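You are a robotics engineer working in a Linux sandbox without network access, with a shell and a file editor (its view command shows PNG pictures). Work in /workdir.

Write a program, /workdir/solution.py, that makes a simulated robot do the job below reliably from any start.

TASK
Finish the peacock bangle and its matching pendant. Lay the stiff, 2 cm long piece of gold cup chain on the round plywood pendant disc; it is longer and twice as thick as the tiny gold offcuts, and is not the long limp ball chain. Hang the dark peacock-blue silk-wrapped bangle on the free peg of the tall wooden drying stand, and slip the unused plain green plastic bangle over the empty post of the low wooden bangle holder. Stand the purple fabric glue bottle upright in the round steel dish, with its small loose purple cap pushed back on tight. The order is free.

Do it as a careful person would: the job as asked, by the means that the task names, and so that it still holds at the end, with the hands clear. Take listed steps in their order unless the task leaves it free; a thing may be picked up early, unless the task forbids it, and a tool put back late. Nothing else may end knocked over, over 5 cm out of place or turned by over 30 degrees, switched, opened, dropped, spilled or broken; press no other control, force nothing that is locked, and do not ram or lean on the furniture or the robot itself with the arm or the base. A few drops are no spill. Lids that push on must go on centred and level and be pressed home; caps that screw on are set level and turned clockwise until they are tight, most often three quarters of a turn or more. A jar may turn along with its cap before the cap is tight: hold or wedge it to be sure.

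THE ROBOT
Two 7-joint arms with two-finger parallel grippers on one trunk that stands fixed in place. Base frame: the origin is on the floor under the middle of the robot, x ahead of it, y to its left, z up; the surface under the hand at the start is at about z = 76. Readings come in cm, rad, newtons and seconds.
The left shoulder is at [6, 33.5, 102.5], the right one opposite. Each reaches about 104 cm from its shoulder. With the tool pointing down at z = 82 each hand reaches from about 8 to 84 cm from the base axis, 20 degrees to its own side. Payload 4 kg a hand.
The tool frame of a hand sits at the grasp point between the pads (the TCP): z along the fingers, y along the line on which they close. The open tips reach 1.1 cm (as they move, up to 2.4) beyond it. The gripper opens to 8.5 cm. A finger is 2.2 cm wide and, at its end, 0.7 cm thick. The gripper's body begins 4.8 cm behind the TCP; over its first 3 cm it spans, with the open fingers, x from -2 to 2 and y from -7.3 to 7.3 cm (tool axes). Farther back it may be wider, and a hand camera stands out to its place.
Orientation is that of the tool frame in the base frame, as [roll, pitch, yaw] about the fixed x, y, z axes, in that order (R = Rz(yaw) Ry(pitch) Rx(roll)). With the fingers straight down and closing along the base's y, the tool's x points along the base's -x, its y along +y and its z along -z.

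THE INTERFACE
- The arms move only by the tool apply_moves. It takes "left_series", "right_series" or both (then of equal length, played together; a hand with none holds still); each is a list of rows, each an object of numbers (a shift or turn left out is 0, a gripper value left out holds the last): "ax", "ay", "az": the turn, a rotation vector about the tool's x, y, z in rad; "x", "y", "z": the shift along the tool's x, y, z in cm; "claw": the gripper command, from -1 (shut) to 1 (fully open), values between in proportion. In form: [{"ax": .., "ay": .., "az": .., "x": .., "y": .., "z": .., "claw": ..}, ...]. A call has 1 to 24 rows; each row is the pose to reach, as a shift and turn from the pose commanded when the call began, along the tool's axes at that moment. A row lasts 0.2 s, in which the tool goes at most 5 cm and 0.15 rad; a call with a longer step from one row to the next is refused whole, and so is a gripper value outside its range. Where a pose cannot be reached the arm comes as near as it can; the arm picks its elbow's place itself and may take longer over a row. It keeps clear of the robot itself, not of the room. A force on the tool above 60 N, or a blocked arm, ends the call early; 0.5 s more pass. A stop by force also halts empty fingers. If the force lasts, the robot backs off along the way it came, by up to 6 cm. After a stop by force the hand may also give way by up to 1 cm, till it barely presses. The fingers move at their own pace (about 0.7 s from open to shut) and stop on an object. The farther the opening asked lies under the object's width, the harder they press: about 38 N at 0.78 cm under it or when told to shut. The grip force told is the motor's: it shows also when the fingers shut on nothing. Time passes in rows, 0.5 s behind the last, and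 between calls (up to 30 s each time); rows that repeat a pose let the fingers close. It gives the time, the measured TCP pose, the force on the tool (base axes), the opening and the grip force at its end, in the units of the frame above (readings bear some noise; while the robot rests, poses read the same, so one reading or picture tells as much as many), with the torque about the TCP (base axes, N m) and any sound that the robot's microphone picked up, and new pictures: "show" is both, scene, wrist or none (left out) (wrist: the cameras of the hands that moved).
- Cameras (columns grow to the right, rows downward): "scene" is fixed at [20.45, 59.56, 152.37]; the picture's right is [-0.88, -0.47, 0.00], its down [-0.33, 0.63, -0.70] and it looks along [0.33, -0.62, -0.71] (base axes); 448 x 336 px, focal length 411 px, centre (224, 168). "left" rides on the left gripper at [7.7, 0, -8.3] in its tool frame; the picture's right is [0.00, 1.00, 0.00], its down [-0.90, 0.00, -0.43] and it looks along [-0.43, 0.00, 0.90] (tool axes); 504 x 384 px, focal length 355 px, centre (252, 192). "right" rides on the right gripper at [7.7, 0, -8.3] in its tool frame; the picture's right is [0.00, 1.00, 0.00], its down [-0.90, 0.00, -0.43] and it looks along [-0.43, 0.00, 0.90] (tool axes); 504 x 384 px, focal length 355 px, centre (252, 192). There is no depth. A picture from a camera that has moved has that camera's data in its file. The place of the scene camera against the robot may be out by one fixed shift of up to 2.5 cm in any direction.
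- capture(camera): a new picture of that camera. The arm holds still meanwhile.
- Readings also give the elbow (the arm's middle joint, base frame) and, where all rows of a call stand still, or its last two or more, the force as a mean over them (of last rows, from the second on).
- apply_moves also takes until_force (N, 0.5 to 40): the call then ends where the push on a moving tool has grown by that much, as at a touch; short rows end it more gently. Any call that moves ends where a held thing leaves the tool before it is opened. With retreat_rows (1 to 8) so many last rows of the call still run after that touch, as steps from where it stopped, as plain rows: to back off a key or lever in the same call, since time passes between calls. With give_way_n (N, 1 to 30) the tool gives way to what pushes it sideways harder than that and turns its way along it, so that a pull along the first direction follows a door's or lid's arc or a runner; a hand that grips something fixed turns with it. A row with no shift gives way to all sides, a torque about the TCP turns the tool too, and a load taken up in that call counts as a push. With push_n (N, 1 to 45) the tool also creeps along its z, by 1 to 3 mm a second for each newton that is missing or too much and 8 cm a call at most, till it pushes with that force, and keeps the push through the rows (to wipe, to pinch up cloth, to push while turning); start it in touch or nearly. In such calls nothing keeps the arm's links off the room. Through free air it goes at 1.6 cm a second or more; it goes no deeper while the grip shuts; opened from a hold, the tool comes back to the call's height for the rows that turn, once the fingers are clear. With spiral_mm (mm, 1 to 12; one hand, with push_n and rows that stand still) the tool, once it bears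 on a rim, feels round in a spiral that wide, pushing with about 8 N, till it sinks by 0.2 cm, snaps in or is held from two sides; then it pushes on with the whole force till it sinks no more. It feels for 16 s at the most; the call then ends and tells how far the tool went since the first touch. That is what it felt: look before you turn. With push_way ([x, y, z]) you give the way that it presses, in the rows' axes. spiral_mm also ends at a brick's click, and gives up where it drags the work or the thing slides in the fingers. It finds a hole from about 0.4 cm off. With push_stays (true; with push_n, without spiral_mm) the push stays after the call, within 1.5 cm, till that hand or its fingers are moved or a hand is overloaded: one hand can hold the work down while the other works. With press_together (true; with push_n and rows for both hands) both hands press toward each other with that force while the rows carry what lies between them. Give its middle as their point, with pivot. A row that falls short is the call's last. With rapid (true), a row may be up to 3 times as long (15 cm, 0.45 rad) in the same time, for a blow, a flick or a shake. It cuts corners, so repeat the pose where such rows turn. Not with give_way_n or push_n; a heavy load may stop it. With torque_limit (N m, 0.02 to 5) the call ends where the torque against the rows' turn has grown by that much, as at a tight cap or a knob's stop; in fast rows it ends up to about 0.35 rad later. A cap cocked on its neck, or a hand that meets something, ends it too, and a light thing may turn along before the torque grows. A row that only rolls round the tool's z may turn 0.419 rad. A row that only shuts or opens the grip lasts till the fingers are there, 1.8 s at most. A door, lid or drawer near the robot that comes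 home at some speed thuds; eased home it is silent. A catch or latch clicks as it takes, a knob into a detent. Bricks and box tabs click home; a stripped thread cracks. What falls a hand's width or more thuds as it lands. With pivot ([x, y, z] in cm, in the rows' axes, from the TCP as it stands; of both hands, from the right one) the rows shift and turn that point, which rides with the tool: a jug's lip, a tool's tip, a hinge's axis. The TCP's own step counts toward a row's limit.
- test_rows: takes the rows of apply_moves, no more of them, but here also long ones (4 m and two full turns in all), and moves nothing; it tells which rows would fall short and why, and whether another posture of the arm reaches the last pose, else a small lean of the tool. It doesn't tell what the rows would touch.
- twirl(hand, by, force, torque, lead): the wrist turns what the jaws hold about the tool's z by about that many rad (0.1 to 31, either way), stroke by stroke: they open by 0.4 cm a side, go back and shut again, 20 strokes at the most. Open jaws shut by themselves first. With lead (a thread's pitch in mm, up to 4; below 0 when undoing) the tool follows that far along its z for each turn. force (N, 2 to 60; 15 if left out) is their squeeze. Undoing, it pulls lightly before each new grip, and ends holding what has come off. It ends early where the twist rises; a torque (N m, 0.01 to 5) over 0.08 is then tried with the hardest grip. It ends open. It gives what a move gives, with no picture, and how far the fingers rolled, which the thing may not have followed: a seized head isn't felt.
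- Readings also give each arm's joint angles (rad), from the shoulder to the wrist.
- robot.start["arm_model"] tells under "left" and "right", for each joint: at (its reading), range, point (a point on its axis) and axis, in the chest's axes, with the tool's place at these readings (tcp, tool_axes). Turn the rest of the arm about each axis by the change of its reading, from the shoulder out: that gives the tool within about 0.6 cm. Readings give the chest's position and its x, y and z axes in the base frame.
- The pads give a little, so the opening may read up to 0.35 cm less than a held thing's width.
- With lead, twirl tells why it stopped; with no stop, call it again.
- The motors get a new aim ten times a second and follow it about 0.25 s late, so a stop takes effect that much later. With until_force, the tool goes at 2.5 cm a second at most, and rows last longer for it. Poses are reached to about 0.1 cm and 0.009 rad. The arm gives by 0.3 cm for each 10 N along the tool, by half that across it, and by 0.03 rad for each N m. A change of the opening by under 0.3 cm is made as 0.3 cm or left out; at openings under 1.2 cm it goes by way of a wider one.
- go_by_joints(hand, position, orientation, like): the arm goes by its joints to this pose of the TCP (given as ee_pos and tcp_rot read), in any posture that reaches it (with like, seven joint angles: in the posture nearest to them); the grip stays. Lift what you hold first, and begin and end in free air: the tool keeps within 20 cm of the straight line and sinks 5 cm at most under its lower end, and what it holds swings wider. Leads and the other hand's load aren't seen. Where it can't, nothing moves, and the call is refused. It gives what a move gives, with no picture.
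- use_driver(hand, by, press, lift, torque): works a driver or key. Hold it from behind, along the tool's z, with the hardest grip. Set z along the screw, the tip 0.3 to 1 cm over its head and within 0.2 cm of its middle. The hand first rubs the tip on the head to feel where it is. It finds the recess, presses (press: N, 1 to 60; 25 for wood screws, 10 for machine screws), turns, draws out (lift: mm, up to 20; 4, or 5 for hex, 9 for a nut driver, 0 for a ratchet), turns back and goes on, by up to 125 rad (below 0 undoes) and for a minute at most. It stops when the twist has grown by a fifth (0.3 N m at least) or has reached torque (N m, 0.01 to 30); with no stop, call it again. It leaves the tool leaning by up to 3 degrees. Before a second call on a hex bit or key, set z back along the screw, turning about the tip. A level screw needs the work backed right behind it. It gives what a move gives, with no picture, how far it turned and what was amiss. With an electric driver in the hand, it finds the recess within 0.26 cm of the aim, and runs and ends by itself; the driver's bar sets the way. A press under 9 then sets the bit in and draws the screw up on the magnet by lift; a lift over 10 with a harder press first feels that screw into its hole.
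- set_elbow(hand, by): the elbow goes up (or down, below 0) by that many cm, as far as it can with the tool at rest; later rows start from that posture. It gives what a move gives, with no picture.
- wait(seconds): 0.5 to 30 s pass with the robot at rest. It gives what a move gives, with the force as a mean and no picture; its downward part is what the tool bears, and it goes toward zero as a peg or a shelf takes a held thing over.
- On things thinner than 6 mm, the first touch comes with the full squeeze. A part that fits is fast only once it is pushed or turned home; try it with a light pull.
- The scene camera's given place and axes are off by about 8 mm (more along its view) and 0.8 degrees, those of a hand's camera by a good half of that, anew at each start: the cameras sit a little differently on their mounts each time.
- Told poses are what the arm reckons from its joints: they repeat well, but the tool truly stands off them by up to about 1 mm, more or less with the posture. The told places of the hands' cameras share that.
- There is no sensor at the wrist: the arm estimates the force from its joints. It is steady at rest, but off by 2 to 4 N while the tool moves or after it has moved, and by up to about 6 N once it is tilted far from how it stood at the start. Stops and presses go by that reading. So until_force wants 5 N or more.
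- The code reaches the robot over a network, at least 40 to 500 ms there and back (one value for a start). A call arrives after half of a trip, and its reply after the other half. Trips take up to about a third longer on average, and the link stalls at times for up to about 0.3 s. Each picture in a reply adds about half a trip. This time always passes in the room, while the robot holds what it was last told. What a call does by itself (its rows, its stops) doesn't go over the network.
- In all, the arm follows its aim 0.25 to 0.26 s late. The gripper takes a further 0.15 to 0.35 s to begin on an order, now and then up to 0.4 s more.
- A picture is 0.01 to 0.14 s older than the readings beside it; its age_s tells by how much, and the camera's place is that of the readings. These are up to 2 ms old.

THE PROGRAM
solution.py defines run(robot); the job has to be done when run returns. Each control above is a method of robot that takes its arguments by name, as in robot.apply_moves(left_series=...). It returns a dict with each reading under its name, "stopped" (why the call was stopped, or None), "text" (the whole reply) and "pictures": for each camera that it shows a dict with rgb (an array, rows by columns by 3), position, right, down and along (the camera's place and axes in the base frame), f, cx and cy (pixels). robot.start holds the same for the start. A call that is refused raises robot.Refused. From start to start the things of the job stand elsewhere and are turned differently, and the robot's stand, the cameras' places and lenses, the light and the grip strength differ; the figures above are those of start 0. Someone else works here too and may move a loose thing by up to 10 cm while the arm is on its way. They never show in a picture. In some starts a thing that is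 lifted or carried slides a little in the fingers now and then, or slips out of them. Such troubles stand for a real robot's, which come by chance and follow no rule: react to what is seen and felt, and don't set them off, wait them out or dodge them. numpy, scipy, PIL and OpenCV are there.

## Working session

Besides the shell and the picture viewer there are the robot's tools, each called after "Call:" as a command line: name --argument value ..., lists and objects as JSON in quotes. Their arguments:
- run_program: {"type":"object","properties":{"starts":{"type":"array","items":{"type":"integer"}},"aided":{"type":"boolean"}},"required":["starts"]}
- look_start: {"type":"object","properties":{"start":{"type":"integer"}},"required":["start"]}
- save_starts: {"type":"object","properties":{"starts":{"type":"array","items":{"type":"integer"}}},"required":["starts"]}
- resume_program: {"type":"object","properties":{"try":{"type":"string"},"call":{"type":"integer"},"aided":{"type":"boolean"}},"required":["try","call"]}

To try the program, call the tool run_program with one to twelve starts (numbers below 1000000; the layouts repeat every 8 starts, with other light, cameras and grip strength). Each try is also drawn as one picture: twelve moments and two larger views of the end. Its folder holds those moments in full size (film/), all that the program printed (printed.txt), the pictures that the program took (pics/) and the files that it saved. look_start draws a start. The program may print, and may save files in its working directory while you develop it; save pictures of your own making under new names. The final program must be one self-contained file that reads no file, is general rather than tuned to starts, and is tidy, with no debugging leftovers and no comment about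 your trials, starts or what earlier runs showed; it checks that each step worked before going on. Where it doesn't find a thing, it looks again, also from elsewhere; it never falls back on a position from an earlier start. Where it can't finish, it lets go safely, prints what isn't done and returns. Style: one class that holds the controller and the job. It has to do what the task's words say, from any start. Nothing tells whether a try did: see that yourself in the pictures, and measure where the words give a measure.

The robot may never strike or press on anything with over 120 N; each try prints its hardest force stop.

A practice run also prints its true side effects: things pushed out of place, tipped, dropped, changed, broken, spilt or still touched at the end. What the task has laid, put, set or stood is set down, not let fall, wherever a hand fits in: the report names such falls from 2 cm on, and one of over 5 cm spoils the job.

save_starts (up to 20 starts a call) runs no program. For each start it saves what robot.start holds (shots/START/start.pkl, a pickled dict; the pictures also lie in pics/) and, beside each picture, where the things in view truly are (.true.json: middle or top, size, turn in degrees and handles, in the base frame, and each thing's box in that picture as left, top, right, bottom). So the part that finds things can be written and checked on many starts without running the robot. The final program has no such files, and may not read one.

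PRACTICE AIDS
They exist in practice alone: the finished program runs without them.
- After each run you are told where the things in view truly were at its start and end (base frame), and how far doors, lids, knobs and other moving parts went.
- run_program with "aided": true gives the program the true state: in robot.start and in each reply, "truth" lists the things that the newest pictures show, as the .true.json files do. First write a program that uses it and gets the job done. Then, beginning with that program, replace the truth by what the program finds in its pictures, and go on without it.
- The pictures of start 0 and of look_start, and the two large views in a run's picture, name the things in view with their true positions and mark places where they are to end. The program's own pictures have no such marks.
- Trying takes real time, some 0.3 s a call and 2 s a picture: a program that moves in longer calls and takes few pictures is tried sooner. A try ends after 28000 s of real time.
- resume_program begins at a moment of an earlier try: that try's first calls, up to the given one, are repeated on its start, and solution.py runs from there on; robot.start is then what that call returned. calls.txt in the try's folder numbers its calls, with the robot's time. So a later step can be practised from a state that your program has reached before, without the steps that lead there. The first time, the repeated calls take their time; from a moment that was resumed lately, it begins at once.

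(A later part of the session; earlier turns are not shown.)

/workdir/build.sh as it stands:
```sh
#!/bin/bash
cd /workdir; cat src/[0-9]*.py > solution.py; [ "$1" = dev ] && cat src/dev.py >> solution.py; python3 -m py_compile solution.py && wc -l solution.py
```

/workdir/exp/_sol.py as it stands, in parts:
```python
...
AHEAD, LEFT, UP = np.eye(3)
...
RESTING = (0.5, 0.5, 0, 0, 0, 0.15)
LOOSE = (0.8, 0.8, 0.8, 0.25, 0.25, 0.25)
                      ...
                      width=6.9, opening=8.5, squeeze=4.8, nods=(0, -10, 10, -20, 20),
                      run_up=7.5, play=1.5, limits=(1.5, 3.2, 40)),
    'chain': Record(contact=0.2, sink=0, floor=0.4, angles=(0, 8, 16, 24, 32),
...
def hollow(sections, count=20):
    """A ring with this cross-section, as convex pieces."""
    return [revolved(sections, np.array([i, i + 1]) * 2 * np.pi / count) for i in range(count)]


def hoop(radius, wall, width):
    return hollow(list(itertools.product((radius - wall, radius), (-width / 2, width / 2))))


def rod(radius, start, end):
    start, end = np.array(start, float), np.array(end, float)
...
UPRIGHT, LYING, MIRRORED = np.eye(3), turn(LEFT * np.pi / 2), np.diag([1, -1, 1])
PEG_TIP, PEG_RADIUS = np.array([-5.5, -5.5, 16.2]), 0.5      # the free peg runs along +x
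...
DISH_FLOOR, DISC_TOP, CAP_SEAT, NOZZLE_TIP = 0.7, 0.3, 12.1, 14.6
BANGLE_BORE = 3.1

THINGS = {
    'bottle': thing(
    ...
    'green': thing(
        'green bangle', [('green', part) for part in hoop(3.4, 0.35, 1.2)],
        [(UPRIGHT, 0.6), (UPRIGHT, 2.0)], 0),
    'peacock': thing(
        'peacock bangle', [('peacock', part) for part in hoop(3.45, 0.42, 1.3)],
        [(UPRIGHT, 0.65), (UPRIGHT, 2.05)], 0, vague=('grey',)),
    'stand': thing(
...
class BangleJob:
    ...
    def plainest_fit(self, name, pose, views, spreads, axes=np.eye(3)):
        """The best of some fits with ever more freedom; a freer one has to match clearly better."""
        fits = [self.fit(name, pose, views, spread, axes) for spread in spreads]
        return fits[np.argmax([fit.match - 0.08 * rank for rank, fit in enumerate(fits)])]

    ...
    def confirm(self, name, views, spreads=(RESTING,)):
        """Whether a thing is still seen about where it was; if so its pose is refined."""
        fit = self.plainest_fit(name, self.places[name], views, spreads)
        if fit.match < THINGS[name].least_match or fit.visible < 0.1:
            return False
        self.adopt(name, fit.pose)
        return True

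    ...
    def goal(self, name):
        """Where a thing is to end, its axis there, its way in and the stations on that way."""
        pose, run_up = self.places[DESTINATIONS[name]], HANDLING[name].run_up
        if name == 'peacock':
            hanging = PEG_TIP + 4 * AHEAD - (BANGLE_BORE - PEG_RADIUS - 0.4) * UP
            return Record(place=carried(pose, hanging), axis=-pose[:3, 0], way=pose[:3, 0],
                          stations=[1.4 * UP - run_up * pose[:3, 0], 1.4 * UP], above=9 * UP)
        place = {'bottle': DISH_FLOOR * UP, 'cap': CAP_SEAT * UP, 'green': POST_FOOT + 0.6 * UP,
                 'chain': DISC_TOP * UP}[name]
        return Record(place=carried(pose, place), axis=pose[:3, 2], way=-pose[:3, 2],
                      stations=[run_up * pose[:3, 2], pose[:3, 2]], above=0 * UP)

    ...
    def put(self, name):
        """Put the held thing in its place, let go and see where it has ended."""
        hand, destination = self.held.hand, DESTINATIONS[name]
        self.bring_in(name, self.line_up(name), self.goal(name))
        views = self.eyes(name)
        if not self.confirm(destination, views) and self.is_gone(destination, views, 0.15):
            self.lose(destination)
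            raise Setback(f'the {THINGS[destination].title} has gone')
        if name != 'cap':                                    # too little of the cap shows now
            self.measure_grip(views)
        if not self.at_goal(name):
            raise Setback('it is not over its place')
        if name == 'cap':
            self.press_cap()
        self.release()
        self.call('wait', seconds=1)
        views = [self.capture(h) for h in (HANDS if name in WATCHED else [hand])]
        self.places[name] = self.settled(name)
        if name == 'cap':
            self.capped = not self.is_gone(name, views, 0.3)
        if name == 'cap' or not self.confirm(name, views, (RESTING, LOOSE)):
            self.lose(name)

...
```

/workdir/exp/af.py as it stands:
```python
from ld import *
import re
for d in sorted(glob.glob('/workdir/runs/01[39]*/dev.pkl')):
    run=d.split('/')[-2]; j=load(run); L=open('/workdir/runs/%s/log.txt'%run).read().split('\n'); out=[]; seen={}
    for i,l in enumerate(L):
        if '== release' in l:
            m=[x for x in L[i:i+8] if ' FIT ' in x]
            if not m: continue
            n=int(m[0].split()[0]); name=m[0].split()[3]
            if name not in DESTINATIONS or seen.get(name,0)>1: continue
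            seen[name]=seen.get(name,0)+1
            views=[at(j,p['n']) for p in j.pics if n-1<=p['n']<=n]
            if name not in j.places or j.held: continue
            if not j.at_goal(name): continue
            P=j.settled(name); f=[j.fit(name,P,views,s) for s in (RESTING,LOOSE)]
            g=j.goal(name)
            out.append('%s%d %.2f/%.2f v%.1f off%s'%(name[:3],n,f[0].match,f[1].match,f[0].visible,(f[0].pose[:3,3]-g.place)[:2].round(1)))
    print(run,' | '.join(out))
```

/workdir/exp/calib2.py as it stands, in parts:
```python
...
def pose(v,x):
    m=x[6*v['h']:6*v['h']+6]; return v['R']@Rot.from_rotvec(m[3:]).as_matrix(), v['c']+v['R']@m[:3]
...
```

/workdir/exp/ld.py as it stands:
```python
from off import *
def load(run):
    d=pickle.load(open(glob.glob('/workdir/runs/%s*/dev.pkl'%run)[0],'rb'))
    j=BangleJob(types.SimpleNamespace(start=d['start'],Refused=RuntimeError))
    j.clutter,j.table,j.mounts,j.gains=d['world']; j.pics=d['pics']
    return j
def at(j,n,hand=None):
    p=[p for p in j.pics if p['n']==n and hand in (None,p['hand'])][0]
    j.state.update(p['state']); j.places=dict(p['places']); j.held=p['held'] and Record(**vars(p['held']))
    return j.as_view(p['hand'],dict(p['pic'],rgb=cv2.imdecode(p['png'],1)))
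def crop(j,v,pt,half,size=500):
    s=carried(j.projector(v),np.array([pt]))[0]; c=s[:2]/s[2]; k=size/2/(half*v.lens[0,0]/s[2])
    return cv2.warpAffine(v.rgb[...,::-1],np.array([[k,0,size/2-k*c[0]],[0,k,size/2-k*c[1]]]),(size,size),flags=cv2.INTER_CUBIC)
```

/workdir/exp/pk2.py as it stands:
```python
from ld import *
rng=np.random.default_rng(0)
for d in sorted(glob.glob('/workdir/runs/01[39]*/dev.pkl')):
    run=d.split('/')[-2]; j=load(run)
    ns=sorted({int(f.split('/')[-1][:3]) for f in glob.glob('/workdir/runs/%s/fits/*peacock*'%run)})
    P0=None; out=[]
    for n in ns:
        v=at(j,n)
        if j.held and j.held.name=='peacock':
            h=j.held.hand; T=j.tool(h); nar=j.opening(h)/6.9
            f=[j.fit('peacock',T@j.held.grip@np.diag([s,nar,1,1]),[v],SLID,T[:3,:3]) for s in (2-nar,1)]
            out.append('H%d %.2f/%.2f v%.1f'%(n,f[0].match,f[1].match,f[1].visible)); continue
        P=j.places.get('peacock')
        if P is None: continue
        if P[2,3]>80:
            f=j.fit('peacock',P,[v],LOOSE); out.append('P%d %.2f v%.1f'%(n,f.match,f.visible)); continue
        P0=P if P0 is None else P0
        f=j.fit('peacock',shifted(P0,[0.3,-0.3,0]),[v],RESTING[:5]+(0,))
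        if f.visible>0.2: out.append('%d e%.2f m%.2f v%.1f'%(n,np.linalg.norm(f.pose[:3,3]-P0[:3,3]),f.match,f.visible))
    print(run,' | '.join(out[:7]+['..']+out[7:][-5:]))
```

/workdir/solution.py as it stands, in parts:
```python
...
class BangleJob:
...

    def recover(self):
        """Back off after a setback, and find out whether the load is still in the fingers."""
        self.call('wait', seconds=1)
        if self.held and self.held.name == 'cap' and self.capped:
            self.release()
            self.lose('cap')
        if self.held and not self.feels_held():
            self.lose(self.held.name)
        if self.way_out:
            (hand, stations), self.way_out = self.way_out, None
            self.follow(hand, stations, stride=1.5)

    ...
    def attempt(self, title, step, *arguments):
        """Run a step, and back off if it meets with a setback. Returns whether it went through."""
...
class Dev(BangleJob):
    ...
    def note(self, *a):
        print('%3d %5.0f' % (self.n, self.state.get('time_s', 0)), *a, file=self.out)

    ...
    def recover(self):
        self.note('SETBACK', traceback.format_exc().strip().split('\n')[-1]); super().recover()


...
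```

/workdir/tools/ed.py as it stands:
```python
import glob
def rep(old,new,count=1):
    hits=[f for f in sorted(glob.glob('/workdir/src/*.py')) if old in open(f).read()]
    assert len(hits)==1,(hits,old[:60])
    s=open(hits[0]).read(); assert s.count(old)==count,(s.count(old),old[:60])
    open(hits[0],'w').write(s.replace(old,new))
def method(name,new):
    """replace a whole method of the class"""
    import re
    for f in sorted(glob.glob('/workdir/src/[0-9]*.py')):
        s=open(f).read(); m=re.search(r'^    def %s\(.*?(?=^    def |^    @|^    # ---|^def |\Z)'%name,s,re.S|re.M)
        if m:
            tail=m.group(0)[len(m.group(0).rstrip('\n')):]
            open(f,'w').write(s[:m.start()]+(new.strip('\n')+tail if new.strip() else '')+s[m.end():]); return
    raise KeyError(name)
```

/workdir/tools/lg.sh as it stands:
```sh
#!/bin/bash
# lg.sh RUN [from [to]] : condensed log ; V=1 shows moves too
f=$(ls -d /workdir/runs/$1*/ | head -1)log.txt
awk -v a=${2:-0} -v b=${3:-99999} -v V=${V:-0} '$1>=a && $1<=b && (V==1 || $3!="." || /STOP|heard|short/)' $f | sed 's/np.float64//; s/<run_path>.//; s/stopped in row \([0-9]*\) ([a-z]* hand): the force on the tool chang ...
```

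```bash
cd /workdir; python3 - <<'EOF'
import sys; sys.path.insert(0,'tools')
from ed import *
rep('''def hoop(radius, wall, width):
    return hollow(list(itertools.product((radius - wall, radius), (-width / 2, width / 2))))


''','')
rep("BANGLE_BORE = 3.1\n","BANGLE_BORE = 3.1\nBANGLE = hollow([(BANGLE_BORE, -0.58), (BANGLE_BORE, 0.58), (3.45, 0.35), (3.45, -0.35)])\n")
rep("""        'green bangle', [('green', part) for part in hoop(3.4, 0.35, 1.2)],
        [(UPRIGHT, 0.6), (UPRIGHT, 2.0)], 0),""","""        'green bangle', [('green', part) for part in BANGLE], [(UPRIGHT, 0.6), (UPRIGHT, 2)], 0),""")
rep("""        'peacock bangle', [('peacock', part) for part in hoop(3.45, 0.42, 1.3)],
        [(UPRIGHT, 0.65), (UPRIGHT, 2.05)], 0, vague=('grey',)),""","""        'peacock bangle', [('peacock', part) for part in BANGLE], [(UPRIGHT, 0.6), (UPRIGHT, 2)], 0,
        vague=('grey',)),""")
rep("(BANGLE_BORE - PEG_RADIUS - 0.4) * UP","(BANGLE_BORE - PEG_RADIUS - 0.2) * UP")
rep("stations=[1.4 * UP - run_up * pose[:3, 0], 1.4 * UP], above=9 * UP)","stations=[1.6 * UP - run_up * pose[:3, 0], 1.6 * UP], above=9 * UP)")
rep("limits=(1.5, 3.2, 40)","limits=(1.7, 3.2, 40)")
EOF
cd exp; python3 af.py | sed 's/bot[^|]*|//g; s/cap[^|]*|//g; s/cha[^|]*|*//g'; python3 pk2.py | cut -c1-200
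```

```text
013_start10   gre192 0.56/0.64 v0.8 off[0.1 0.3] | pea223 0.74/0.78 v0.7 off[-0.7  0. ] | 
013_start12  gre318 0.53/0.60 v0.8 off[-0.1  0.3] | pea392 0.88/0.87 v0.8 off[ 1.1 -0. ] | 
013_start9  gre261 0.56/0.62 v0.8 off[0.1 0.1] | pea292 0.73/0.78 v0.8 off[-0.1  0.1] |   cap608 0.86/0.86 v0.6 off[-0.4  0.1]
019_start12   gre183 0.52/0.62 v0.8 off[-0.1  0.1] | pea228 0.77/0.78 v0.8 off[-0.4  0.1] | 
019_start16   gre180 0.52/0.62 v0.8 off[0.2 0.2] |  pea403 0.74/0.79 v0.8 off[ 1.7 -0. ]
019_start19   gre356 0.56/0.63 v0.8 off[-0.1  0.1] | pea385 0.75/0.76 v0.8 off[-1. -0.] |  cap949 0.80/0.82 v0.6 off[ 0.  -0.1]
019_start21   gre182 0.57/0.65 v0.8 off[-0.   0.2] | pea247 0.75/0.79 v0.8 off[-0.8  0.2] | 
019_start22   gre183 0.56/0.63 v0.8 off[0.1 0.5] | pea212 0.67/0.76 v0.8 off[0.2 0.2] | 
019_start9   gre181 0.55/0.63 v0.8 off[0.2 0.1] | pea226 0.72/0.76 v0.8 off[-0.3  0.1] | 
013_start10 201 e0.16 m0.80 v1.0 | 204 e0.13 m0.71 v0.9 | H208 0.58/0.70 v0.9 | H213 0.55/0.61 v0.6 | H215 0.56/0.59 v0.6 | H219 0.57/0.64 v0.6 | P223 0.79 v0.7 | ..
013_start12 168 e0.22 m0.82 v1.0 | 173 e0.09 m0.76 v0.9 | 199 e0.04 m0.58 v0.9 | 202 e0.04 m0.67 v0.9 | 332 e0.12 m0.78 v0.4 | 341 e0.12 m0.89 v1.0 | 344 e0.12 m0.92 v0.8 | .. | P510 0.00 v0.0 | P513 
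013_start9 270 e0.18 m0.85 v1.0 | 273 e0.17 m0.77 v0.9 | H277 0.64/0.72 v0.9 | H282 0.59/0.62 v0.7 | H284 0.54/0.60 v0.7 | H288 0.52/0.64 v0.7 | P292 0.78 v0.8 | ..
019_start12 198 e0.09 m0.75 v0.4 | 207 e0.17 m0.89 v1.0 | 210 e0.19 m0.87 v0.8 | H218 0.49/0.54 v0.6 | H220 0.58/0.64 v0.6 | H224 0.55/0.59 v0.6 | P228 0.78 v0.8 | .. | P260 0.79 v0.7 | P282 0.74 v0.7
019_start16 193 e0.07 m0.75 v0.4 | 204 e0.19 m0.90 v0.9 | 207 e0.29 m0.78 v0.8 | 216 e0.20 m0.78 v0.7 | 219 e0.48 m0.82 v0.6 | 227 e0.19 m0.89 v0.9 | 232 e0.14 m0.90 v0.9 | .. | H393 0.81/0.80 v0.8 | 
019_start19 364 e0.02 m0.88 v1.0 | 367 e0.03 m0.80 v0.9 | H375 0.53/0.67 v0.6 | H377 0.53/0.68 v0.6 | H381 0.54/0.66 v0.6 | P385 0.76 v0.8 | P417 0.81 v0.8 | .. | P709 0.78 v0.7 | P956 0.79 v0.7
019_start21 202 e0.05 m0.88 v1.0 | 205 e0.03 m0.77 v0.9 | 226 e0.09 m0.86 v1.0 | 229 e0.11 m0.76 v0.9 | H237 0.56/0.62 v0.6 | H239 0.55/0.64 v0.6 | H243 0.55/0.67 v0.6 | .. | P247 0.79 v0.8 | P278 0.8
019_start22 191 e0.07 m0.81 v1.0 | 194 e0.05 m0.70 v0.8 | H202 0.49/0.57 v0.6 | H204 0.44/0.52 v0.6 | H208 0.57/0.65 v0.5 | P212 0.76 v0.7 | P233 0.00 v0.0 | .. | P237 0.00 v0.0 | P240 0.00 v0.0 | P26
019_start9 203 e0.07 m0.89 v1.0 | 206 e0.10 m0.80 v0.9 | H214 0.54/0.55 v0.7 | H216 0.51/0.55 v0.7 | H218 0.54/0.61 v0.7 | H222 0.56/0.61 v0.7 | P226 0.75 v0.8 | .. | P231 0.00 v0.0 | P235 0.00 v0.0 |
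```

```bash
cd /workdir; python3 - <<'EOF'
import sys; sys.path.insert(0,'tools')
from ed import *
rep("fit.match - 0.08 * rank","fit.match - 0.1 * rank")
rep("""        if name == 'cap' or not self.confirm(name, views, (RESTING, LOOSE)):
""","""        spreads = (RESTING, LOOSE) if name == 'bottle' else (RESTING,)      # only it can stay aslant
        if name == 'cap' or not self.confirm(name, views, spreads):
""")
EOF
for f in runs/*/log.txt; do awk -v f=$f '/== /{s=$4" "$5; if($4=="pick")p=$5} /left the tool/{print f, p, s, $1, $5,$6,$7,$8,$9,$10,$11,$12,$13}' $f; done | cut -c1-150; grep -l "left the tool" runs/*/printed.txt
```

```text
runs/011_start8/log.txt peacock bring_in peacock 483 10 {'until_force': 5} [ 47.14 -35.62 89.75] hd-35 t82f
runs/013_start12/log.txt cap put cap 190 21 [ 74.13 -10.75 97.74] hd22 t41 w0.00 g22.6
runs/013_start12/log.txt cap put cap 190 the right hand was stopped: stopped in row 21
runs/013_start12/log.txt peacock put peacock 350 21 [ 65.73 10.01 105.08] hd-13 t53 w5.73 g0.1
runs/013_start12/log.txt peacock put peacock 350 the left hand was stopped: stopped in row 11
runs/019_start12/log.txt peacock lift  213 5 [69.18 14.51 82.62] hd-13 t50 w5.68 g3.7 F
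runs/019_start16/log.txt peacock pick peacock 388 6 [75.3 9.42 78.41] hd-14 t43f w5.87 g3.5 F
runs/019_start19/log.txt peacock pick peacock 369 6 [74.26 14.66 78.42] hd-27 t50 w5.84 g3.9 F
runs/019_start21/log.txt peacock lift  208 5 [79.35 19.64 82.43] hd-28 t50 w5.83 g0.0 F
runs/019_start22/log.txt chain lift  227 5 [48.26 -6.19 82.49] hd108 t0 w0.00 g32.2 F
runs/013_start12/printed.txt
runs/019_start12/printed.txt
runs/019_start21/printed.txt
runs/019_start22/printed.txt
```

```bash
cd /workdir; ./build.sh dev; cat > tools/sum.sh <<'EOF'
#!/bin/bash
# sum.sh PREFIX : one line per try with picks, setbacks and odd events
for d in /workdir/runs/$1*/; do f=${d}log.txt
echo "$(basename $d): calls $(tail -1 $f | awk '{print $1}') picks: $(grep -o '== pick [a-z]*' $f | awk '{printf "%s ",substr($3,1,3)}')| rounds $(grep -c '== look_round' $f) surveys $(grep -c '== survey' $f) joints $(grep -c go_by_joints $f) $(grep CAL $f | awk '{print $5}')"
grep -h "SETBACK\|REFUSED\|SEARCH\|left the tool\|blocked\|thud\|crack" $f | sed 's/  */ /g; s/\[ /[/g; s/ q \[[^]]*\]//; s/; the commanded.*//' | cut -c1-150 | head -${N:-8} | sed 's/^/     /'
done
EOF
chmod +x tools/sum.sh; python3 - <<'EOF'
import sys; sys.path.insert(0,'tools')
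from ed import *
rep("""    def recover(self):
        self.note('SETBACK', traceback.format_exc().strip().split('\\n')[-1]); super().recover()
""","""    def attempt(self, title, step, *a):
        if step == self.recover: return super().attempt(title, step, *a)
        def logged(*b):
            try: step(*b)
            except Exception as e:
                self.note('SETBACK', title, e); raise
        return super().attempt(title, logged, *a)
""")
EOF
./build.sh dev; python3 -c "import ast;ast.parse(open('solution.py').read())"
```

```text
1529 solution.py
1534 solution.py
```

Call:
run_program --starts '[24,25,26,27,28,29,30,31]'

```text
start 24: the program ran to its end; ended at 491 s after 249 calls; force stops 0; side effects: none; picture: runs/021_start24/film.png
truly, at the start (base frame, cm): gold cup chain middle [38.6, -6.3, 76.2], turned -48.0 degrees; plywood pendant disc middle [38.7, 14.1, 76.1], turned 116.0 degrees; peacock silk bangle middle [75.1, 9.2, 76.6], turned -90.0 degrees; drying peg top [50.0, -35.5, 92.7], turned -90.0 degrees; plastic bangle middle [73.5, -10.4, 76.6], turned -90.0 degrees; front bangle post top [47.4, 26.0, 77.4], turned -90.0 degrees; fabric glue bottle middle [68.2, -4.7, 77.9], turned 94.0 degrees; steel dish middle [91.0, -20.3, 77.6], turned 58.0 degrees; beaded silk bangle middle [48.2, -24.5, 89.7], turned -90.0 degrees; beaded silk bangle middle [50.6, -24.5, 89.7], turned -90.0 degrees; beaded silk bangle middle [53.0, -24.5, 89.7], turned -90.0 degrees; drying stand middle [51.0, -30.0, 84.7], turned -90.0 degrees; plastic bangle middle [56.5, 26.1, 82.9], turned -18.0 degrees; glue cap middle [52.0, -4.0, 77.5], turned -90.0 degrees; tweezers middle [68.5, -24.4, 76.4], turned -2.0 degrees; tweezer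 leg middle [67.3, -25.0, 76.4], turned to -0.0 degrees (shut 0.0, open 5.0)
truly, at the end (base frame, cm): gold cup chain middle [38.8, 14.2, 76.5], turned -30.0 degrees; plywood pendant disc middle [38.8, 14.2, 76.1], turned 116.0 degrees; peacock silk bangle middle [50.4, -35.5, 89.7], turned 93.0 degrees; drying peg top [50.0, -35.5, 92.7], turned -90.0 degrees; plastic bangle middle [47.2, 25.9, 78.0], turned -16.0 degrees; front bangle post top [47.4, 25.9, 77.4], turned -90.0 degrees; fabric glue bottle middle [91.1, -20.2, 84.0], turned -135.0 degrees; steel dish middle [91.1, -20.4, 77.6], turned 58.0 degrees; beaded silk bangle middle [48.2, -24.5, 89.7], turned -90.0 degrees; beaded silk bangle middle [50.6, -24.5, 89.7], turned -90.0 degrees; beaded silk bangle middle [53.0, -24.5, 89.7], turned -90.0 degrees; drying stand middle [51.0, -30.0, 84.7], turned -90.0 degrees; plastic bangle middle [56.4, 25.9, 82.9], turned -18.0 degrees; silk strand middle [63.7, 40.1, 76.1]
truly, parts that move: tweezer leg turns from 0 (shut) to 5 (open) degrees: -0 at the start, -0 to -0 on the way, -0 at the end; red stone drawer slides from 0 (shut) to 105 (open) mm: 0 at the start, 0 to 0 on the way, 0 at the end
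The job is done.

start 25: the program ran to its end; ended at 510 s after 246 calls; force stops 0; side effects: none; picture: runs/021_start25/film.png
truly, at the start (base frame, cm): gold cup chain middle [68.7, 22.1, 76.2], turned 163.0 degrees; plywood pendant disc middle [45.3, 21.4, 76.1], turned -78.0 degrees; peacock silk bangle middle [75.1, 19.2, 76.6], turned -90.0 degrees; drying peg top [50.0, -25.5, 92.7], turned -90.0 degrees; plastic bangle middle [73.5, -0.4, 76.6], turned -90.0 degrees; front bangle post top [47.4, 36.0, 77.4], turned -90.0 degrees; fabric glue bottle middle [68.2, 5.3, 77.9], turned 94.0 degrees; steel dish middle [87.7, -12.9, 77.6], turned 57.0 degrees; beaded silk bangle middle [48.2, -14.5, 89.7], turned -90.0 degrees; beaded silk bangle middle [50.6, -14.5, 89.7], turned -90.0 degrees; beaded silk bangle middle [53.0, -14.5, 89.7], turned -90.0 degrees; plastic bangle middle [56.5, 36.1, 82.9], turned -18.0 degrees; drying stand middle [51.0, -20.0, 84.7], turned -90.0 degrees; plastic bangle middle [56.7, 35.8, 81.7], turned -36.0 degrees; plastic bangle middle [56.6, 36.0, 80.5], turned -54.0 degrees; plastic bangle middle [56.4, 35.8, 79.3], turned -72.0 degrees
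truly, at the end (base frame, cm): gold cup chain middle [45.3, 21.3, 76.5], turned 165.0 degrees; plywood pendant disc middle [45.3, 21.3, 76.1], turned -78.0 degrees; peacock silk bangle middle [50.2, -25.5, 89.7], turned 93.0 degrees; drying peg top [50.0, -25.5, 92.7], turned -90.0 degrees; plastic bangle middle [47.2, 36.0, 78.0], turned -30.0 degrees; front bangle post top [47.4, 35.9, 77.4], turned -90.0 degrees; fabric glue bottle middle [87.8, -13.1, 84.0], turned -136.0 degrees; steel dish middle [87.7, -12.9, 77.6], turned 57.0 degrees; plastic bangle middle [56.4, 35.9, 82.9], turned -18.0 degrees; plastic bangle middle [56.6, 35.7, 81.7], turned -36.0 degrees; plastic bangle middle [56.5, 35.9, 80.5], turned -54.0 degrees; plastic bangle middle [56.4, 35.7, 79.3], turned -72.0 degrees; bangle holder middle [51.9, 35.9, 80.6], turned -90.0 degrees; plastic bangle middle [56.5, 35.9, 78.1], turned -90.0 degrees; silk strand middle [63.7, 50.0, 76.1]
truly, parts that move: tweezer leg turns from 0 (shut) to 5 (open) degrees: -0 at the start, -0 to -0 on the way, -0 at the end; red stone drawer slides from 0 (shut) to 105 (open) mm: 0 at the start, 0 to 0 on the way, 0 at the end; gold trim drawer slides from 0 (shut) to 105 (open) mm: 0 at the start, 0 to 0 on the way, 0 at the end
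The job is done.

start 26: the program ran to its end; ended at 1055 s after 770 calls; force stops 0; side effects: none; picture: runs/021_start26/film.png
truly, at the start (base frame, cm): gold cup chain middle [47.8, -2.8, 76.2], turned 99.0 degrees; plywood pendant disc middle [45.4, 12.5, 76.1], turned -112.0 degrees; peacock silk bangle middle [80.1, 14.2, 76.6], turned -90.0 degrees; drying peg top [55.0, -30.5, 92.7], turned -90.0 degrees; plastic bangle middle [78.5, -5.4, 76.6], turned -90.0 degrees; front bangle post top [52.4, 31.0, 77.4], turned -90.0 degrees; fabric glue bottle middle [73.2, 0.3, 77.9], turned 94.0 degrees; steel dish middle [96.0, -11.2, 77.6], turned 163.0 degrees; beaded silk bangle middle [53.2, -19.5, 89.7], turned -90.0 degrees; beaded silk bangle middle [55.6, -19.5, 89.7], turned -90.0 degrees; beaded silk bangle middle [58.0, -19.5, 89.7], turned -90.0 degrees; drying stand middle [56.0, -25.0, 84.7], turned -90.0 degrees; tweezer leg middle [72.3, -20.0, 76.4], turned to -0.0 degrees (shut 0.0, open 5.0); tweezers middle [73.5, -19.4, 76.4], turned -2.0 degrees; glue cap middle [57.0, 1.0, 77.5], turned -90.0 degrees; plastic bangle middle [61.5, 31.1, 82.9], turned -18.0 degrees
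truly, at the end (base frame, cm): plywood pendant disc middle [45.4, 12.5, 76.1], turned -112.0 degrees; peacock silk bangle middle [54.7, -30.5, 89.7], turned 91.0 degrees; drying peg top [55.0, -30.5, 92.7], turned -90.0 degrees; plastic bangle middle [52.3, 30.8, 78.0], turned -18.0 degrees; front bangle post top [52.3, 30.9, 77.4], turned -90.0 degrees; fabric glue bottle middle [95.9, -11.1, 84.0], turned -90.0 degrees; steel dish middle [96.0, -11.2, 77.6], turned 163.0 degrees; plastic bangle middle [61.3, 30.9, 82.8], turned -17.0 degrees; plastic bangle middle [61.4, 30.7, 81.6], turned -36.0 degrees; beaded silk bangle middle [53.2, -19.5, 89.7], turned -90.0 degrees; plastic bangle middle [61.4, 30.9, 80.4], turned -54.0 degrees; beaded silk bangle middle [55.6, -19.5, 89.7], turned -90.0 degrees
truly, parts that move: tweezer leg turns from 0 (shut) to 5 (open) degrees: -0 at the start, -0 to -0 on the way, -0 at the end; desk fan vanes turns from 0 (shut) to 180 (open) degrees: 0 at the start, 0 to 0 on the way, 0 at the end; desk fan speed dial turns from 0 (shut) to 120 (open) degrees: 0 at the start, 0 to 0 on the way, 0 at the end; kitchen scale tare button slides from 0 (shut) to 2 (open) mm: -0 at the start, -0 to -0 on the way, -0 at the end; red stone drawer slides from 0 (shut) to 105 (open) mm: 0 at the start, 0 to 0 on the way, 0 at the end
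cup chain: it met something on its way in
cup chain: no hand can get at it
cup chain: no hand can get at it
cup chain: no hand can get at it
cup chain: no hand can get at it
cup chain: no hand can get at it
cup chain: no hand can get at it
green bangle: the green bangle is not to be found
green bangle: the green bangle is not to be found
cup chain: no hand can get at it
cup chain: no hand can get at it
cup chain: no hand can get at it
cup chain: no hand can get at it
cup chain: no hand can get at it
cup chain: no hand can get at it
cup chain: no hand can get at it
cup chain: no hand can get at it
cup chain: no hand can get at it
cup chain: no hand can get at it
cup chain: no hand can get at it
cup chain: no hand can get at it
cup chain: no hand can get at it
cup chain: no hand can get at it
Not done: cup chain

start 27: the program ran to its end; ended at 1858 s after 1227 calls; force stops 0; side effects: glue bottle/cap was dropped, not set down; bangle peacock was dropped, not set down; picture: runs/021_start27/film.png
truly, at the start (base frame, cm): gold cup chain middle [36.8, 11.5, 76.2], turned 170.0 degrees; plywood pendant disc middle [47.7, 13.9, 76.1], turned 152.0 degrees; peacock silk bangle middle [75.1, 14.2, 76.6], turned -90.0 degrees; drying peg top [50.0, -30.5, 92.7], turned -90.0 degrees; plastic bangle middle [73.5, -5.4, 76.6], turned -90.0 degrees; front bangle post top [47.4, 31.0, 77.4], turned -90.0 degrees; fabric glue bottle middle [68.2, 0.3, 77.9], turned 94.0 degrees; steel dish middle [91.4, -18.2, 77.6], turned 161.0 degrees; beaded silk bangle middle [48.2, -19.5, 89.7], turned -90.0 degrees; beaded silk bangle middle [50.6, -19.5, 89.7], turned -90.0 degrees; beaded silk bangle middle [53.0, -19.5, 89.7], turned -90.0 degrees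; drying stand middle [51.0, -25.0, 84.7], turned -90.0 degrees; plastic bangle middle [56.5, 31.1, 82.9], turned -18.0 degrees; plastic bangle middle [56.7, 30.8, 81.7], turned -36.0 degrees; plastic bangle middle [56.6, 31.0, 80.5], turned -54.0 degrees; plastic bangle middle [56.4, 30.8, 79.3], turned -72.0 degrees
truly, at the end (base frame, cm): plywood pendant disc middle [47.7, 13.9, 76.1], turned 152.0 degrees; peacock silk bangle middle [50.2, -30.5, 89.7], turned 96.0 degrees; drying peg top [50.0, -30.5, 92.7], turned -90.0 degrees; plastic bangle middle [47.2, 31.0, 78.0], turned -36.0 degrees; front bangle post top [47.4, 30.9, 77.4], turned -90.0 degrees; fabric glue bottle middle [91.4, -18.1, 84.0], turned -89.0 degrees; steel dish middle [91.4, -18.2, 77.6], turned 161.0 degrees; plastic bangle middle [56.4, 31.0, 82.9], turned -18.0 degrees; plastic bangle middle [56.6, 30.7, 81.7], turned -36.0 degrees; plastic bangle middle [56.5, 30.9, 80.5], turned -54.0 degrees; beaded silk bangle middle [48.2, -19.5, 89.7], turned -90.0 degrees; beaded silk bangle middle [50.6, -19.5, 89.7], turned -90.0 degrees; plastic bangle middle [56.4, 30.7, 79.3], turned -72.0 degrees; bangle holder middle [51.9, 30.9, 80.6], turned -90.0 degrees; beaded silk bangle middle [53.0, -19.5, 89.7], turned -90.0 degrees; plastic bangle middle [56.5, 30.9, 78.1], turned -90.0 degrees
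truly, parts that move: lamp shade turns from -35 (shut) to 35 (open) degrees: -0.3 at the start, -0.3 to -0.3 on the way, -0.3 at the end; tweezer leg turns from 0 (shut) to 5 (open) degrees: -0 at the start, -0 to -0 on the way, -0 at the end; red stone drawer slides from 0 (shut) to 105 (open) mm: 0 at the start, 0 to 0 on the way, 0 at the end; desk fan speed dial turns from 0 (shut) to 120 (open) degrees: 0 at the start, 0 to 0 on the way, 0 at the end; desk fan vanes turns from 0 (shut) to 180 (open) degrees: 0 at the start, 0 to 0 on the way, 0 at the end; kitchen scale tare button slides from 0 (shut) to 2 (open) mm: -0 at the start, -0 to -0 on the way, -0 at the end; lamp switch turns from -12 (shut) to 12 (open) degrees: 12 at the start, 12 to 12 on the way, 12 at the end
glue cap: the right hand was stopped: stopped in row 13 (right hand): the held thing left the tool; the commanded pose is now the measured one
glue cap: no hand can get at it
glue cap: no hand can get at it
glue cap: no hand can get at it
glue cap: no hand can get at it
glue cap: no hand can get at it
glue cap: no hand can get at it
peacock bangle: the fingers did not close on it
peacock bangle: the left hand was stopped: stopped in row 13 (left hand): the held thing left the tool; the commanded pose is now the measured one
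peacock bangle: the fingers did not close on it
peacock bangle: the fingers did not close on it
peacock bangle: the fingers did not close on it
cup chain: it is not in the fingers
cup chain: the cup chain is not to be found
cup chain: the cup chain is not to be found
cup chain: the cup chain is not to be found
cup chain: it has moved
cup chain: it is not where it was
cup chain: it is not where it was
glue cap: no hand can get at it
glue cap: no hand can get at it
glue cap: no hand can get at it
glue cap: no hand can get at it
glue cap: no hand can get at it
glue cap: no hand can get at it
glue cap: no hand can get at it
cup chain: it is not where it was
cup chain: it is not where it was
cup chain: it is not where it was
cup chain: it is not where it was
cup chain: it is not where it was
cup chain: it is not where it was
cup chain: it is not where it was
glue cap: no hand can get at it
glue cap: no hand can get at it
glue cap: no hand can get at it
glue cap: no hand can get at it
glue cap: no hand can get at it
glue cap: no hand can get at it
glue cap: no hand can get at it
cup chain: it is not where it was
cup chain: it is not where it was
cup chain: it is not where it was
cup chain: it is not where it was
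cup chain: it is not where it was
cup chain: it is not where it was
cup chain: it is not where it was
Not done: glue cap, cup chain

start 28: the program ran to its end; ended at 2027 s after 987 calls; force stops 0; side effects: bangle peacock was dropped, not set down; picture: runs/021_start28/film.png
truly, at the start (base frame, cm): gold cup chain middle [66.4, 5.7, 76.2], turned 51.0 degrees; plywood pendant disc middle [42.3, 8.9, 76.1], turned -38.0 degrees; peacock silk bangle middle [70.1, 14.2, 76.6], turned -90.0 degrees; drying peg top [45.0, -30.5, 92.7], turned -90.0 degrees; plastic bangle middle [68.6, -5.4, 76.6], turned -90.0 degrees; front bangle post top [42.4, 31.0, 77.4], turned -90.0 degrees; fabric glue bottle middle [63.2, 0.3, 77.9], turned 94.0 degrees; steel dish middle [81.4, -12.5, 77.6], turned -84.0 degrees; beaded silk bangle middle [43.2, -19.5, 89.7], turned -90.0 degrees; beaded silk bangle middle [45.6, -19.5, 89.7], turned -90.0 degrees; beaded silk bangle middle [48.0, -19.5, 89.7], turned -90.0 degrees; plastic bangle middle [51.5, 31.1, 82.9], turned -18.0 degrees; plastic bangle middle [51.7, 30.9, 81.7], turned -36.0 degrees; plastic bangle middle [51.6, 31.1, 80.5], turned -54.0 degrees; plastic bangle middle [51.4, 30.8, 79.3], turned -72.0 degrees; plastic bangle middle [51.6, 31.0, 78.1], turned -90.0 degrees
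truly, at the end (base frame, cm): plywood pendant disc middle [42.3, 8.8, 76.1], turned -38.0 degrees; peacock silk bangle middle [53.6, -1.9, 76.6], turned -55.0 degrees; drying peg top [45.0, -30.5, 92.7], turned -90.0 degrees; plastic bangle middle [42.3, 30.9, 78.0], turned -16.0 degrees; front bangle post top [42.4, 31.0, 77.4], turned -90.0 degrees; steel dish middle [81.5, -12.5, 77.6], turned -84.0 degrees; plastic bangle middle [51.5, 31.1, 82.9], turned -18.0 degrees; plastic bangle middle [51.7, 30.8, 81.7], turned -36.0 degrees; silk strand middle [58.7, 45.1, 76.1]; plastic bangle middle [51.5, 31.0, 80.5], turned -54.0 degrees; plastic bangle middle [51.4, 30.8, 79.3], turned -72.0 degrees; beaded silk bangle middle [43.2, -19.5, 89.7], turned -90.0 degrees; beaded silk bangle middle [45.6, -19.5, 89.7], turned -90.0 degrees; bangle holder middle [46.9, 31.0, 80.6], turned -90.0 degrees; plastic bangle middle [51.6, 31.0, 78.1], turned -90.0 degrees; beaded silk bangle middle [48.0, -19.5, 89.7], turned -90.0 degrees
truly, parts that move: tweezer leg turns from 0 (shut) to 5 (open) degrees: -0 at the start, -0 to -0 on the way, -0 at the end; red stone drawer slides from 0 (shut) to 105 (open) mm: 0 at the start, 0 to 0 on the way, 0 at the end; gold trim drawer slides from 0 (shut) to 105 (open) mm: 0 at the start, 0 to 0 on the way, 0 at the end; kitchen scale tare button slides from 0 (shut) to 2 (open) mm: -0 at the start, -0 to -0 on the way, -0 at the end; desk fan vanes turns from 0 (shut) to 180 (open) degrees: 0 at the start, 0 to 0 on the way, 0 at the end; lamp switch turns from -12 (shut) to 12 (open) degrees: 12 at the start, 12 to 12 on the way, 12 at the end; desk fan speed dial turns from 0 (shut) to 120 (open) degrees: 0 at the start, 0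 to 0 on the way, 0 at the end
peacock bangle: the fingers did not close on it
peacock bangle: the fingers did not close on it
peacock bangle: the fingers did not close on it
peacock bangle: the fingers did not close on it
peacock bangle: the fingers did not close on it
peacock bangle: the fingers did not close on it
peacock bangle: the left hand was stopped: stopped in row 17 (left hand): the held thing left the tool; the commanded pose is now the measured one
peacock bangle: the fingers did not close on it
peacock bangle: the fingers did not close on it
peacock bangle: the fingers did not close on it
peacock bangle: the fingers did not close on it
peacock bangle: the fingers did not close on it
peacock bangle: the fingers did not close on it
peacock bangle: the fingers did not close on it
cup chain: it is not where it was
cup chain: it has moved
cup chain: it has moved
cup chain: it is not where it was
cup chain: it is not where it was
cup chain: it is not where it was
cup chain: it is not where it was
peacock bangle: the fingers did not close on it
peacock bangle: the fingers did not close on it
peacock bangle: the fingers did not close on it
peacock bangle: the fingers did not close on it
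peacock bangle: the fingers did not close on it
peacock bangle: the fingers did not close on it
peacock bangle: the left hand was stopped: stopped in row 10 (left hand): the held thing left the tool; the commanded pose is now the measured one
cup chain: it is not where it was
cup chain: it is not where it was
cup chain: it is not where it was
cup chain: it is not where it was
cup chain: it is not where it was
cup chain: it is not where it was
cup chain: it is not where it was
Not done: peacock bangle, cup chain

start 29: the program ran to its end; ended at 656 s after 397 calls; force stops 0; side effects: none; picture: runs/021_start29/film.png
truly, at the start (base frame, cm): gold cup chain middle [76.3, 29.7, 76.2], turned 6.0 degrees; plywood pendant disc middle [50.1, 22.2, 76.1], turned -3.0 degrees; peacock silk bangle middle [80.1, 19.2, 76.6], turned -90.0 degrees; drying peg top [55.0, -25.5, 92.7], turned -90.0 degrees; plastic bangle middle [78.6, -0.4, 76.6], turned -90.0 degrees; front bangle post top [52.4, 36.0, 77.4], turned -90.0 degrees; fabric glue bottle middle [73.2, 5.3, 77.9], turned 94.0 degrees; steel dish middle [93.2, -8.5, 77.6], turned -83.0 degrees; beaded silk bangle middle [53.2, -14.5, 89.7], turned -90.0 degrees; beaded silk bangle middle [55.6, -14.5, 89.7], turned -90.0 degrees; beaded silk bangle middle [58.0, -14.5, 89.7], turned -90.0 degrees; plastic bangle middle [61.5, 36.1, 82.9], turned -18.0 degrees; plastic bangle middle [61.7, 35.9, 81.7], turned -36.0 degrees; plastic bangle middle [61.6, 36.1, 80.5], turned -54.0 degrees; glue cap middle [57.0, 6.0, 77.5], turned -90.0 degrees; plastic bangle middle [61.4, 35.8, 79.3], turned -72.0 degrees
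truly, at the end (base frame, cm): gold cup chain middle [50.2, 22.2, 76.5], turned -15.0 degrees; plywood pendant disc middle [50.1, 22.3, 76.1], turned -3.0 degrees; peacock silk bangle middle [54.5, -25.5, 89.7], turned 89.0 degrees; drying peg top [55.0, -25.5, 92.7], turned -90.0 degrees; plastic bangle middle [52.2, 36.0, 78.0], turned -15.0 degrees; front bangle post top [52.4, 36.0, 77.4], turned -90.0 degrees; fabric glue bottle middle [93.3, -8.5, 84.0], turned -88.0 degrees; steel dish middle [93.3, -8.5, 77.6], turned -83.0 degrees; plastic bangle middle [61.4, 35.9, 82.9], turned -18.0 degrees; plastic bangle middle [61.6, 35.7, 81.7], turned -36.0 degrees; plastic bangle middle [61.5, 36.0, 80.5], turned -54.0 degrees; bangle holder middle [56.9, 36.0, 80.6], turned -90.0 degrees; plastic bangle middle [61.4, 35.7, 79.3], turned -72.0 degrees; plastic bangle middle [61.6, 35.9, 78.1], turned -90.0 degrees
truly, parts that move: tweezer leg turns from 0 (shut) to 5 (open) degrees: -0 at the start, -0 to -0 on the way, -0 at the end
peacock bangle: the fingers did not close on it
peacock bangle: the fingers did not close on it
peacock bangle: the fingers did not close on it
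peacock bangle: the fingers did not close on it
peacock bangle: the fingers did not close on it
cup chain: it is not where it was
The job is done.

start 30: the program ran to its end; ended at 552 s after 284 calls; force stops 0; side effects: none; picture: runs/021_start30/film.png
truly, at the start (base frame, cm): gold cup chain middle [48.1, -6.2, 76.2], turned -139.0 degrees; plywood pendant disc middle [53.5, 7.3, 76.1], turned -8.0 degrees; peacock silk bangle middle [80.1, 9.2, 76.6], turned -90.0 degrees; drying peg top [55.0, -35.5, 92.7], turned -90.0 degrees; plastic bangle middle [78.5, -10.4, 76.6], turned -90.0 degrees; front bangle post top [52.4, 26.0, 77.4], turned -90.0 degrees; fabric glue bottle middle [73.2, -4.7, 77.9], turned 94.0 degrees; steel dish middle [92.3, -22.5, 77.6], turned -47.0 degrees; beaded silk bangle middle [53.2, -24.5, 89.7], turned -90.0 degrees; beaded silk bangle middle [55.6, -24.5, 89.7], turned -90.0 degrees; beaded silk bangle middle [58.0, -24.5, 89.7], turned -90.0 degrees; drying stand middle [56.0, -30.0, 84.7], turned -90.0 degrees; plastic bangle middle [61.5, 26.1, 82.9], turned -18.0 degrees; plastic bangle middle [61.7, 25.8, 81.7], turned -36.0 degrees; plastic bangle middle [61.6, 26.0, 80.5], turned -54.0 degrees; plastic bangle middle [61.4, 25.8, 79.3], turned -72.0 degrees
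truly, at the end (base frame, cm): gold cup chain middle [53.6, 7.3, 76.5], turned -135.0 degrees; plywood pendant disc middle [53.5, 7.3, 76.1], turned -8.0 degrees; peacock silk bangle middle [55.0, -35.5, 89.7], turned 90.0 degrees; drying peg top [55.0, -35.5, 92.7], turned -90.0 degrees; plastic bangle middle [52.3, 25.9, 78.0], turned -33.0 degrees; front bangle post top [52.3, 26.0, 77.4], turned -90.0 degrees; fabric glue bottle middle [92.5, -22.1, 84.0], turned -60.0 degrees; steel dish middle [92.3, -22.5, 77.6], turned -47.0 degrees; beaded silk bangle middle [53.2, -24.5, 89.7], turned -90.0 degrees; beaded silk bangle middle [55.6, -24.5, 89.7], turned -90.0 degrees; beaded silk bangle middle [58.0, -24.5, 89.7], turned -90.0 degrees; drying stand middle [56.0, -30.0, 84.7], turned -90.0 degrees
truly, parts that move: tweezer leg turns from 0 (shut) to 5 (open) degrees: -0 at the start, -0 to -0 on the way, -0 at the end
cup chain: the right hand was stopped: stopped in row 5 (right hand): the held thing left the tool; the commanded pose is now the measured one
The job is done.

start 31: the program ran to its end; ended at 439 s after 251 calls; force stops 0; side effects: none; picture: runs/021_start31/film.png
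truly, at the start (base frame, cm): gold cup chain middle [40.8, 18.7, 76.2], turned -19.0 degrees; plywood pendant disc middle [32.8, 7.4, 76.1], turned 166.0 degrees; peacock silk bangle middle [70.1, 14.2, 76.6], turned -90.0 degrees; drying peg top [45.0, -30.5, 92.7], turned -90.0 degrees; plastic bangle middle [68.6, -5.4, 76.6], turned -90.0 degrees; front bangle post top [42.4, 31.0, 77.4], turned -90.0 degrees; fabric glue bottle middle [63.2, 0.3, 77.9], turned 94.0 degrees; steel dish middle [85.5, -13.6, 77.6], turned -102.0 degrees; beaded silk bangle middle [43.2, -19.5, 89.7], turned -90.0 degrees; beaded silk bangle middle [45.6, -19.5, 89.7], turned -90.0 degrees; beaded silk bangle middle [48.0, -19.5, 89.7], turned -90.0 degrees; plastic bangle middle [51.5, 31.1, 82.9], turned -18.0 degrees; plastic bangle middle [51.7, 30.9, 81.7], turned -36.0 degrees; drying stand middle [46.0, -25.0, 84.7], turned -90.0 degrees; plastic bangle middle [51.6, 31.1, 80.5], turned -54.0 degrees; plastic bangle middle [51.4, 30.8, 79.3], turned -72.0 degrees
truly, at the end (base frame, cm): gold cup chain middle [32.6, 7.3, 76.5], turned -60.0 degrees; plywood pendant disc middle [32.7, 7.4, 76.1], turned 166.0 degrees; peacock silk bangle middle [45.9, -30.5, 89.7], turned 93.0 degrees; drying peg top [45.0, -30.5, 92.7], turned -90.0 degrees; plastic bangle middle [42.2, 30.9, 78.0], turned -15.0 degrees; front bangle post top [42.3, 30.9, 77.4], turned -90.0 degrees; fabric glue bottle middle [85.6, -14.0, 84.0], turned -135.0 degrees; steel dish middle [85.6, -13.6, 77.6], turned -102.0 degrees; plastic bangle middle [51.4, 31.0, 82.8], turned -18.0 degrees; plastic bangle middle [51.6, 30.7, 81.6], turned -36.0 degrees; silk strand middle [58.7, 45.1, 76.1];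 plastic bangle middle [51.5, 30.9, 80.4], turned -54.0 degrees; plastic bangle middle [51.3, 30.7, 79.2], turned -72.0 degrees; beaded silk bangle middle [43.2, -19.5, 89.7], turned -90.0 degrees; beaded silk bangle middle [45.6, -19.5, 89.7], turned -90.0 degrees; beaded silk bangle middle [48.0, -19.5, 89.7], turned -90.0 degrees
truly, parts that move: tweezer leg turns from 0 (shut) to 5 (open) degrees: -0 at the start, -0 to -0 on the way, -0 at the end; lamp shade turns from -35 (shut) to 35 (open) degrees: -0.3 at the start, -0.3 to -0.3 on the way, -0.3 at the end; red stone drawer slides from 0 (shut) to 105 (open) mm: 0 at the start, 0 to 0 on the way, 0 at the end; gold trim drawer slides from 0 (shut) to 105 (open) mm: 0 at the start, 0 to 0 on the way, 0 at the end; glue gun trigger turns from 0 (shut) to 22 (open) degrees: -0 at the start, -0 to -0 on the way, -0 at the end; glue gun switch slides from 0 (shut) to 8 (open) mm: 0 at the start, 0 to 0 on the way, 0 at the end
The job is done.
```

```bash
cd /workdir; N=0 tools/sum.sh 021; echo; W=150 tools/lg.sh 021_start26 | awk '/PLAN chain/{f=1} f' | head -32
```

```text
021_start24: calls 249 picks: bot cap gre pea cha | rounds 2 surveys 1 joints 0 76.05
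021_start25: calls 246 picks: bot cap gre pea cha | rounds 2 surveys 1 joints 0 76.02
021_start26: calls 770 picks: bot cap gre pea cha | rounds 26 surveys 5 joints 1 75.90
021_start27: calls 1227 picks: bot cap gre pea pea pea pea pea pea cha cha cha cha cha cha cha cha cha cha cha cha cha cha cha cha cha cha | rounds 49 surveys 5 joints 2 75.99
021_start28: calls 987 picks: bot cap gre pea pea pea pea pea pea pea cha pea pea pea pea pea pea pea cha cha cha cha cha cha cha pea pea pea pea pea pea pea cha cha cha cha cha cha cha | rounds 34 surveys 1 joints 0 76.02
021_start29: calls 397 picks: bot cap gre pea pea pea pea pea pea cha cha | rounds 8 surveys 1 joints 0 76.04
021_start30: calls 284 picks: bot cap gre pea cha cha | rounds 3 surveys 1 joints 1 76.02
021_start31: calls 251 picks: bot cap gre pea cha | rounds 2 surveys 1 joints 0 75.99

210 340 PLAN chain ('left', (0.2))
210 340 == pick chain
216 352 FIT chain [47.69 -2.75 76.07] ax [0.19 -0.98 0.] d [-0.14 0.13 0.] 0deg m0.78 v1.00 c0.00
219 357 FIT chain [47.7 -2.75 76.07] ax [0.19 -0.98 0.] d [0.01 0. 0.] 0deg m0.73 v1.00 c0.01
221 360 . l 8 {'until_force': 5} [47.71 -2.78 78.43] hd90 t0 w1.60 g0.1 F [1 1 0] q [1. 0.9 0.5 1.5 -0.5 0.9 1.] e129 STOP r5 touch
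222 361 == lift 
223 363 == put chain
226 366 FIT disc [45.25 12.45 76.05] ax [0. 0. 1.] d [-0.14 0.04 0.] 0deg m1.00 v0.97 c0.00
227 368 == bring_in chain
228 369 . l 14 {'until_force': 8} [45.25 12.4 84.11] hd-157 t0 w0.00 g25.2 F [0 1 0] q [1. 0.7 0.8 1.8 -0.6 0.9 0.3] e135 STOP stopped in row 4 (left 
228 369 SETBACK cup chain it met something on its way in
230 372 == look_round 
242 392 FIT bottle [95.91 -11.3 83.9] ax [0. 0. 1.] d [0. 0. 0.] 0deg m0.00 v0.00 c0.00
242 392 FIT green [52.4 30.77 77.9] ax [-0. 0. 1.] d [-0.05 -0.16 0.] 0deg m0.45 v0.79 c0.00
242 392 FIT peacock [54.85 -30.38 89.7] ax [-1. 0.05 0.] d [0. 0. 0.] 0deg m0.00 v0.00 c0.00
242 392 FIT stand [56.38 -25.1 84.65] ax [1. 0.03 0.] d [0. 0. 0.] 0deg m0.00 v0.00 c0.00
242 392 FIT holder [56.96 30.78 80.45] ax [1. -0. 0.] d [0.1 -0.1 0.] 0deg m0.89 v0.60 c0.04
242 392 FIT dish [95.9 -11.07 77.95] ax [0. 0. 1.] d [0. 0. 0.] 0deg m0.00 v0.00 c0.00
242 392 FIT disc [45.35 12.41 76.05] ax [0. 0. 1.] d [0.1 -0.04 0.] 0deg m0.99 v1.00 c0.00
242 392 SEARCH chain not found
242 392 == survey 
306 470 FIT bottle [95.94 -11.15 83.9] ax [0. 0. 1.] d [0.03 0.15 0.] 0deg m0.68 v0.47 c0.08
306 470 FIT green [52.28 30.68 77.9] ax [-0. 0. 1.] d [-0.17 -0.25 0.] 0deg m0.40 v0.78 c0.00
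306 470 SEARCH green not found
306 470 FIT peacock [54.75 -30.54 89.7] ax [-1. -0.02 0.] d [-0.1 -0.16 0.] 4deg m0.82 v0.67 c0.03
306 470 FIT stand [55.98 -25.13 84.65] ax [1. -0. 0.] d [-0.4 -0.04 0.] 0deg m0.94 v0.71 c0.02
306 470 FIT holder [56.75 30.81 80.45] ax [1. 0. 0.] d [-0.12 -0.07 0.] 0deg m0.90 v0.88 c0.02
306 470 FIT dish [96.02 -11.34 77.95] ax [0. 0. 1.] d [0.12 -0.27 0.] 0deg m0.90 v0.54 c0.07
306 470 FIT disc [45.45 12.33 76.05] ax [0. 0. 1.] d [0.2 -0.11 0.] 0deg m0.97 v0.87 c0.01
306 470 FIT chain [95.94 59.08 76.07] ax [1. -0.07 0.] d [0. 0. 0.] 0deg m0.56 v0.80 c0.22
306 470 PLAN chain None
306 470 PLAN chain None
```

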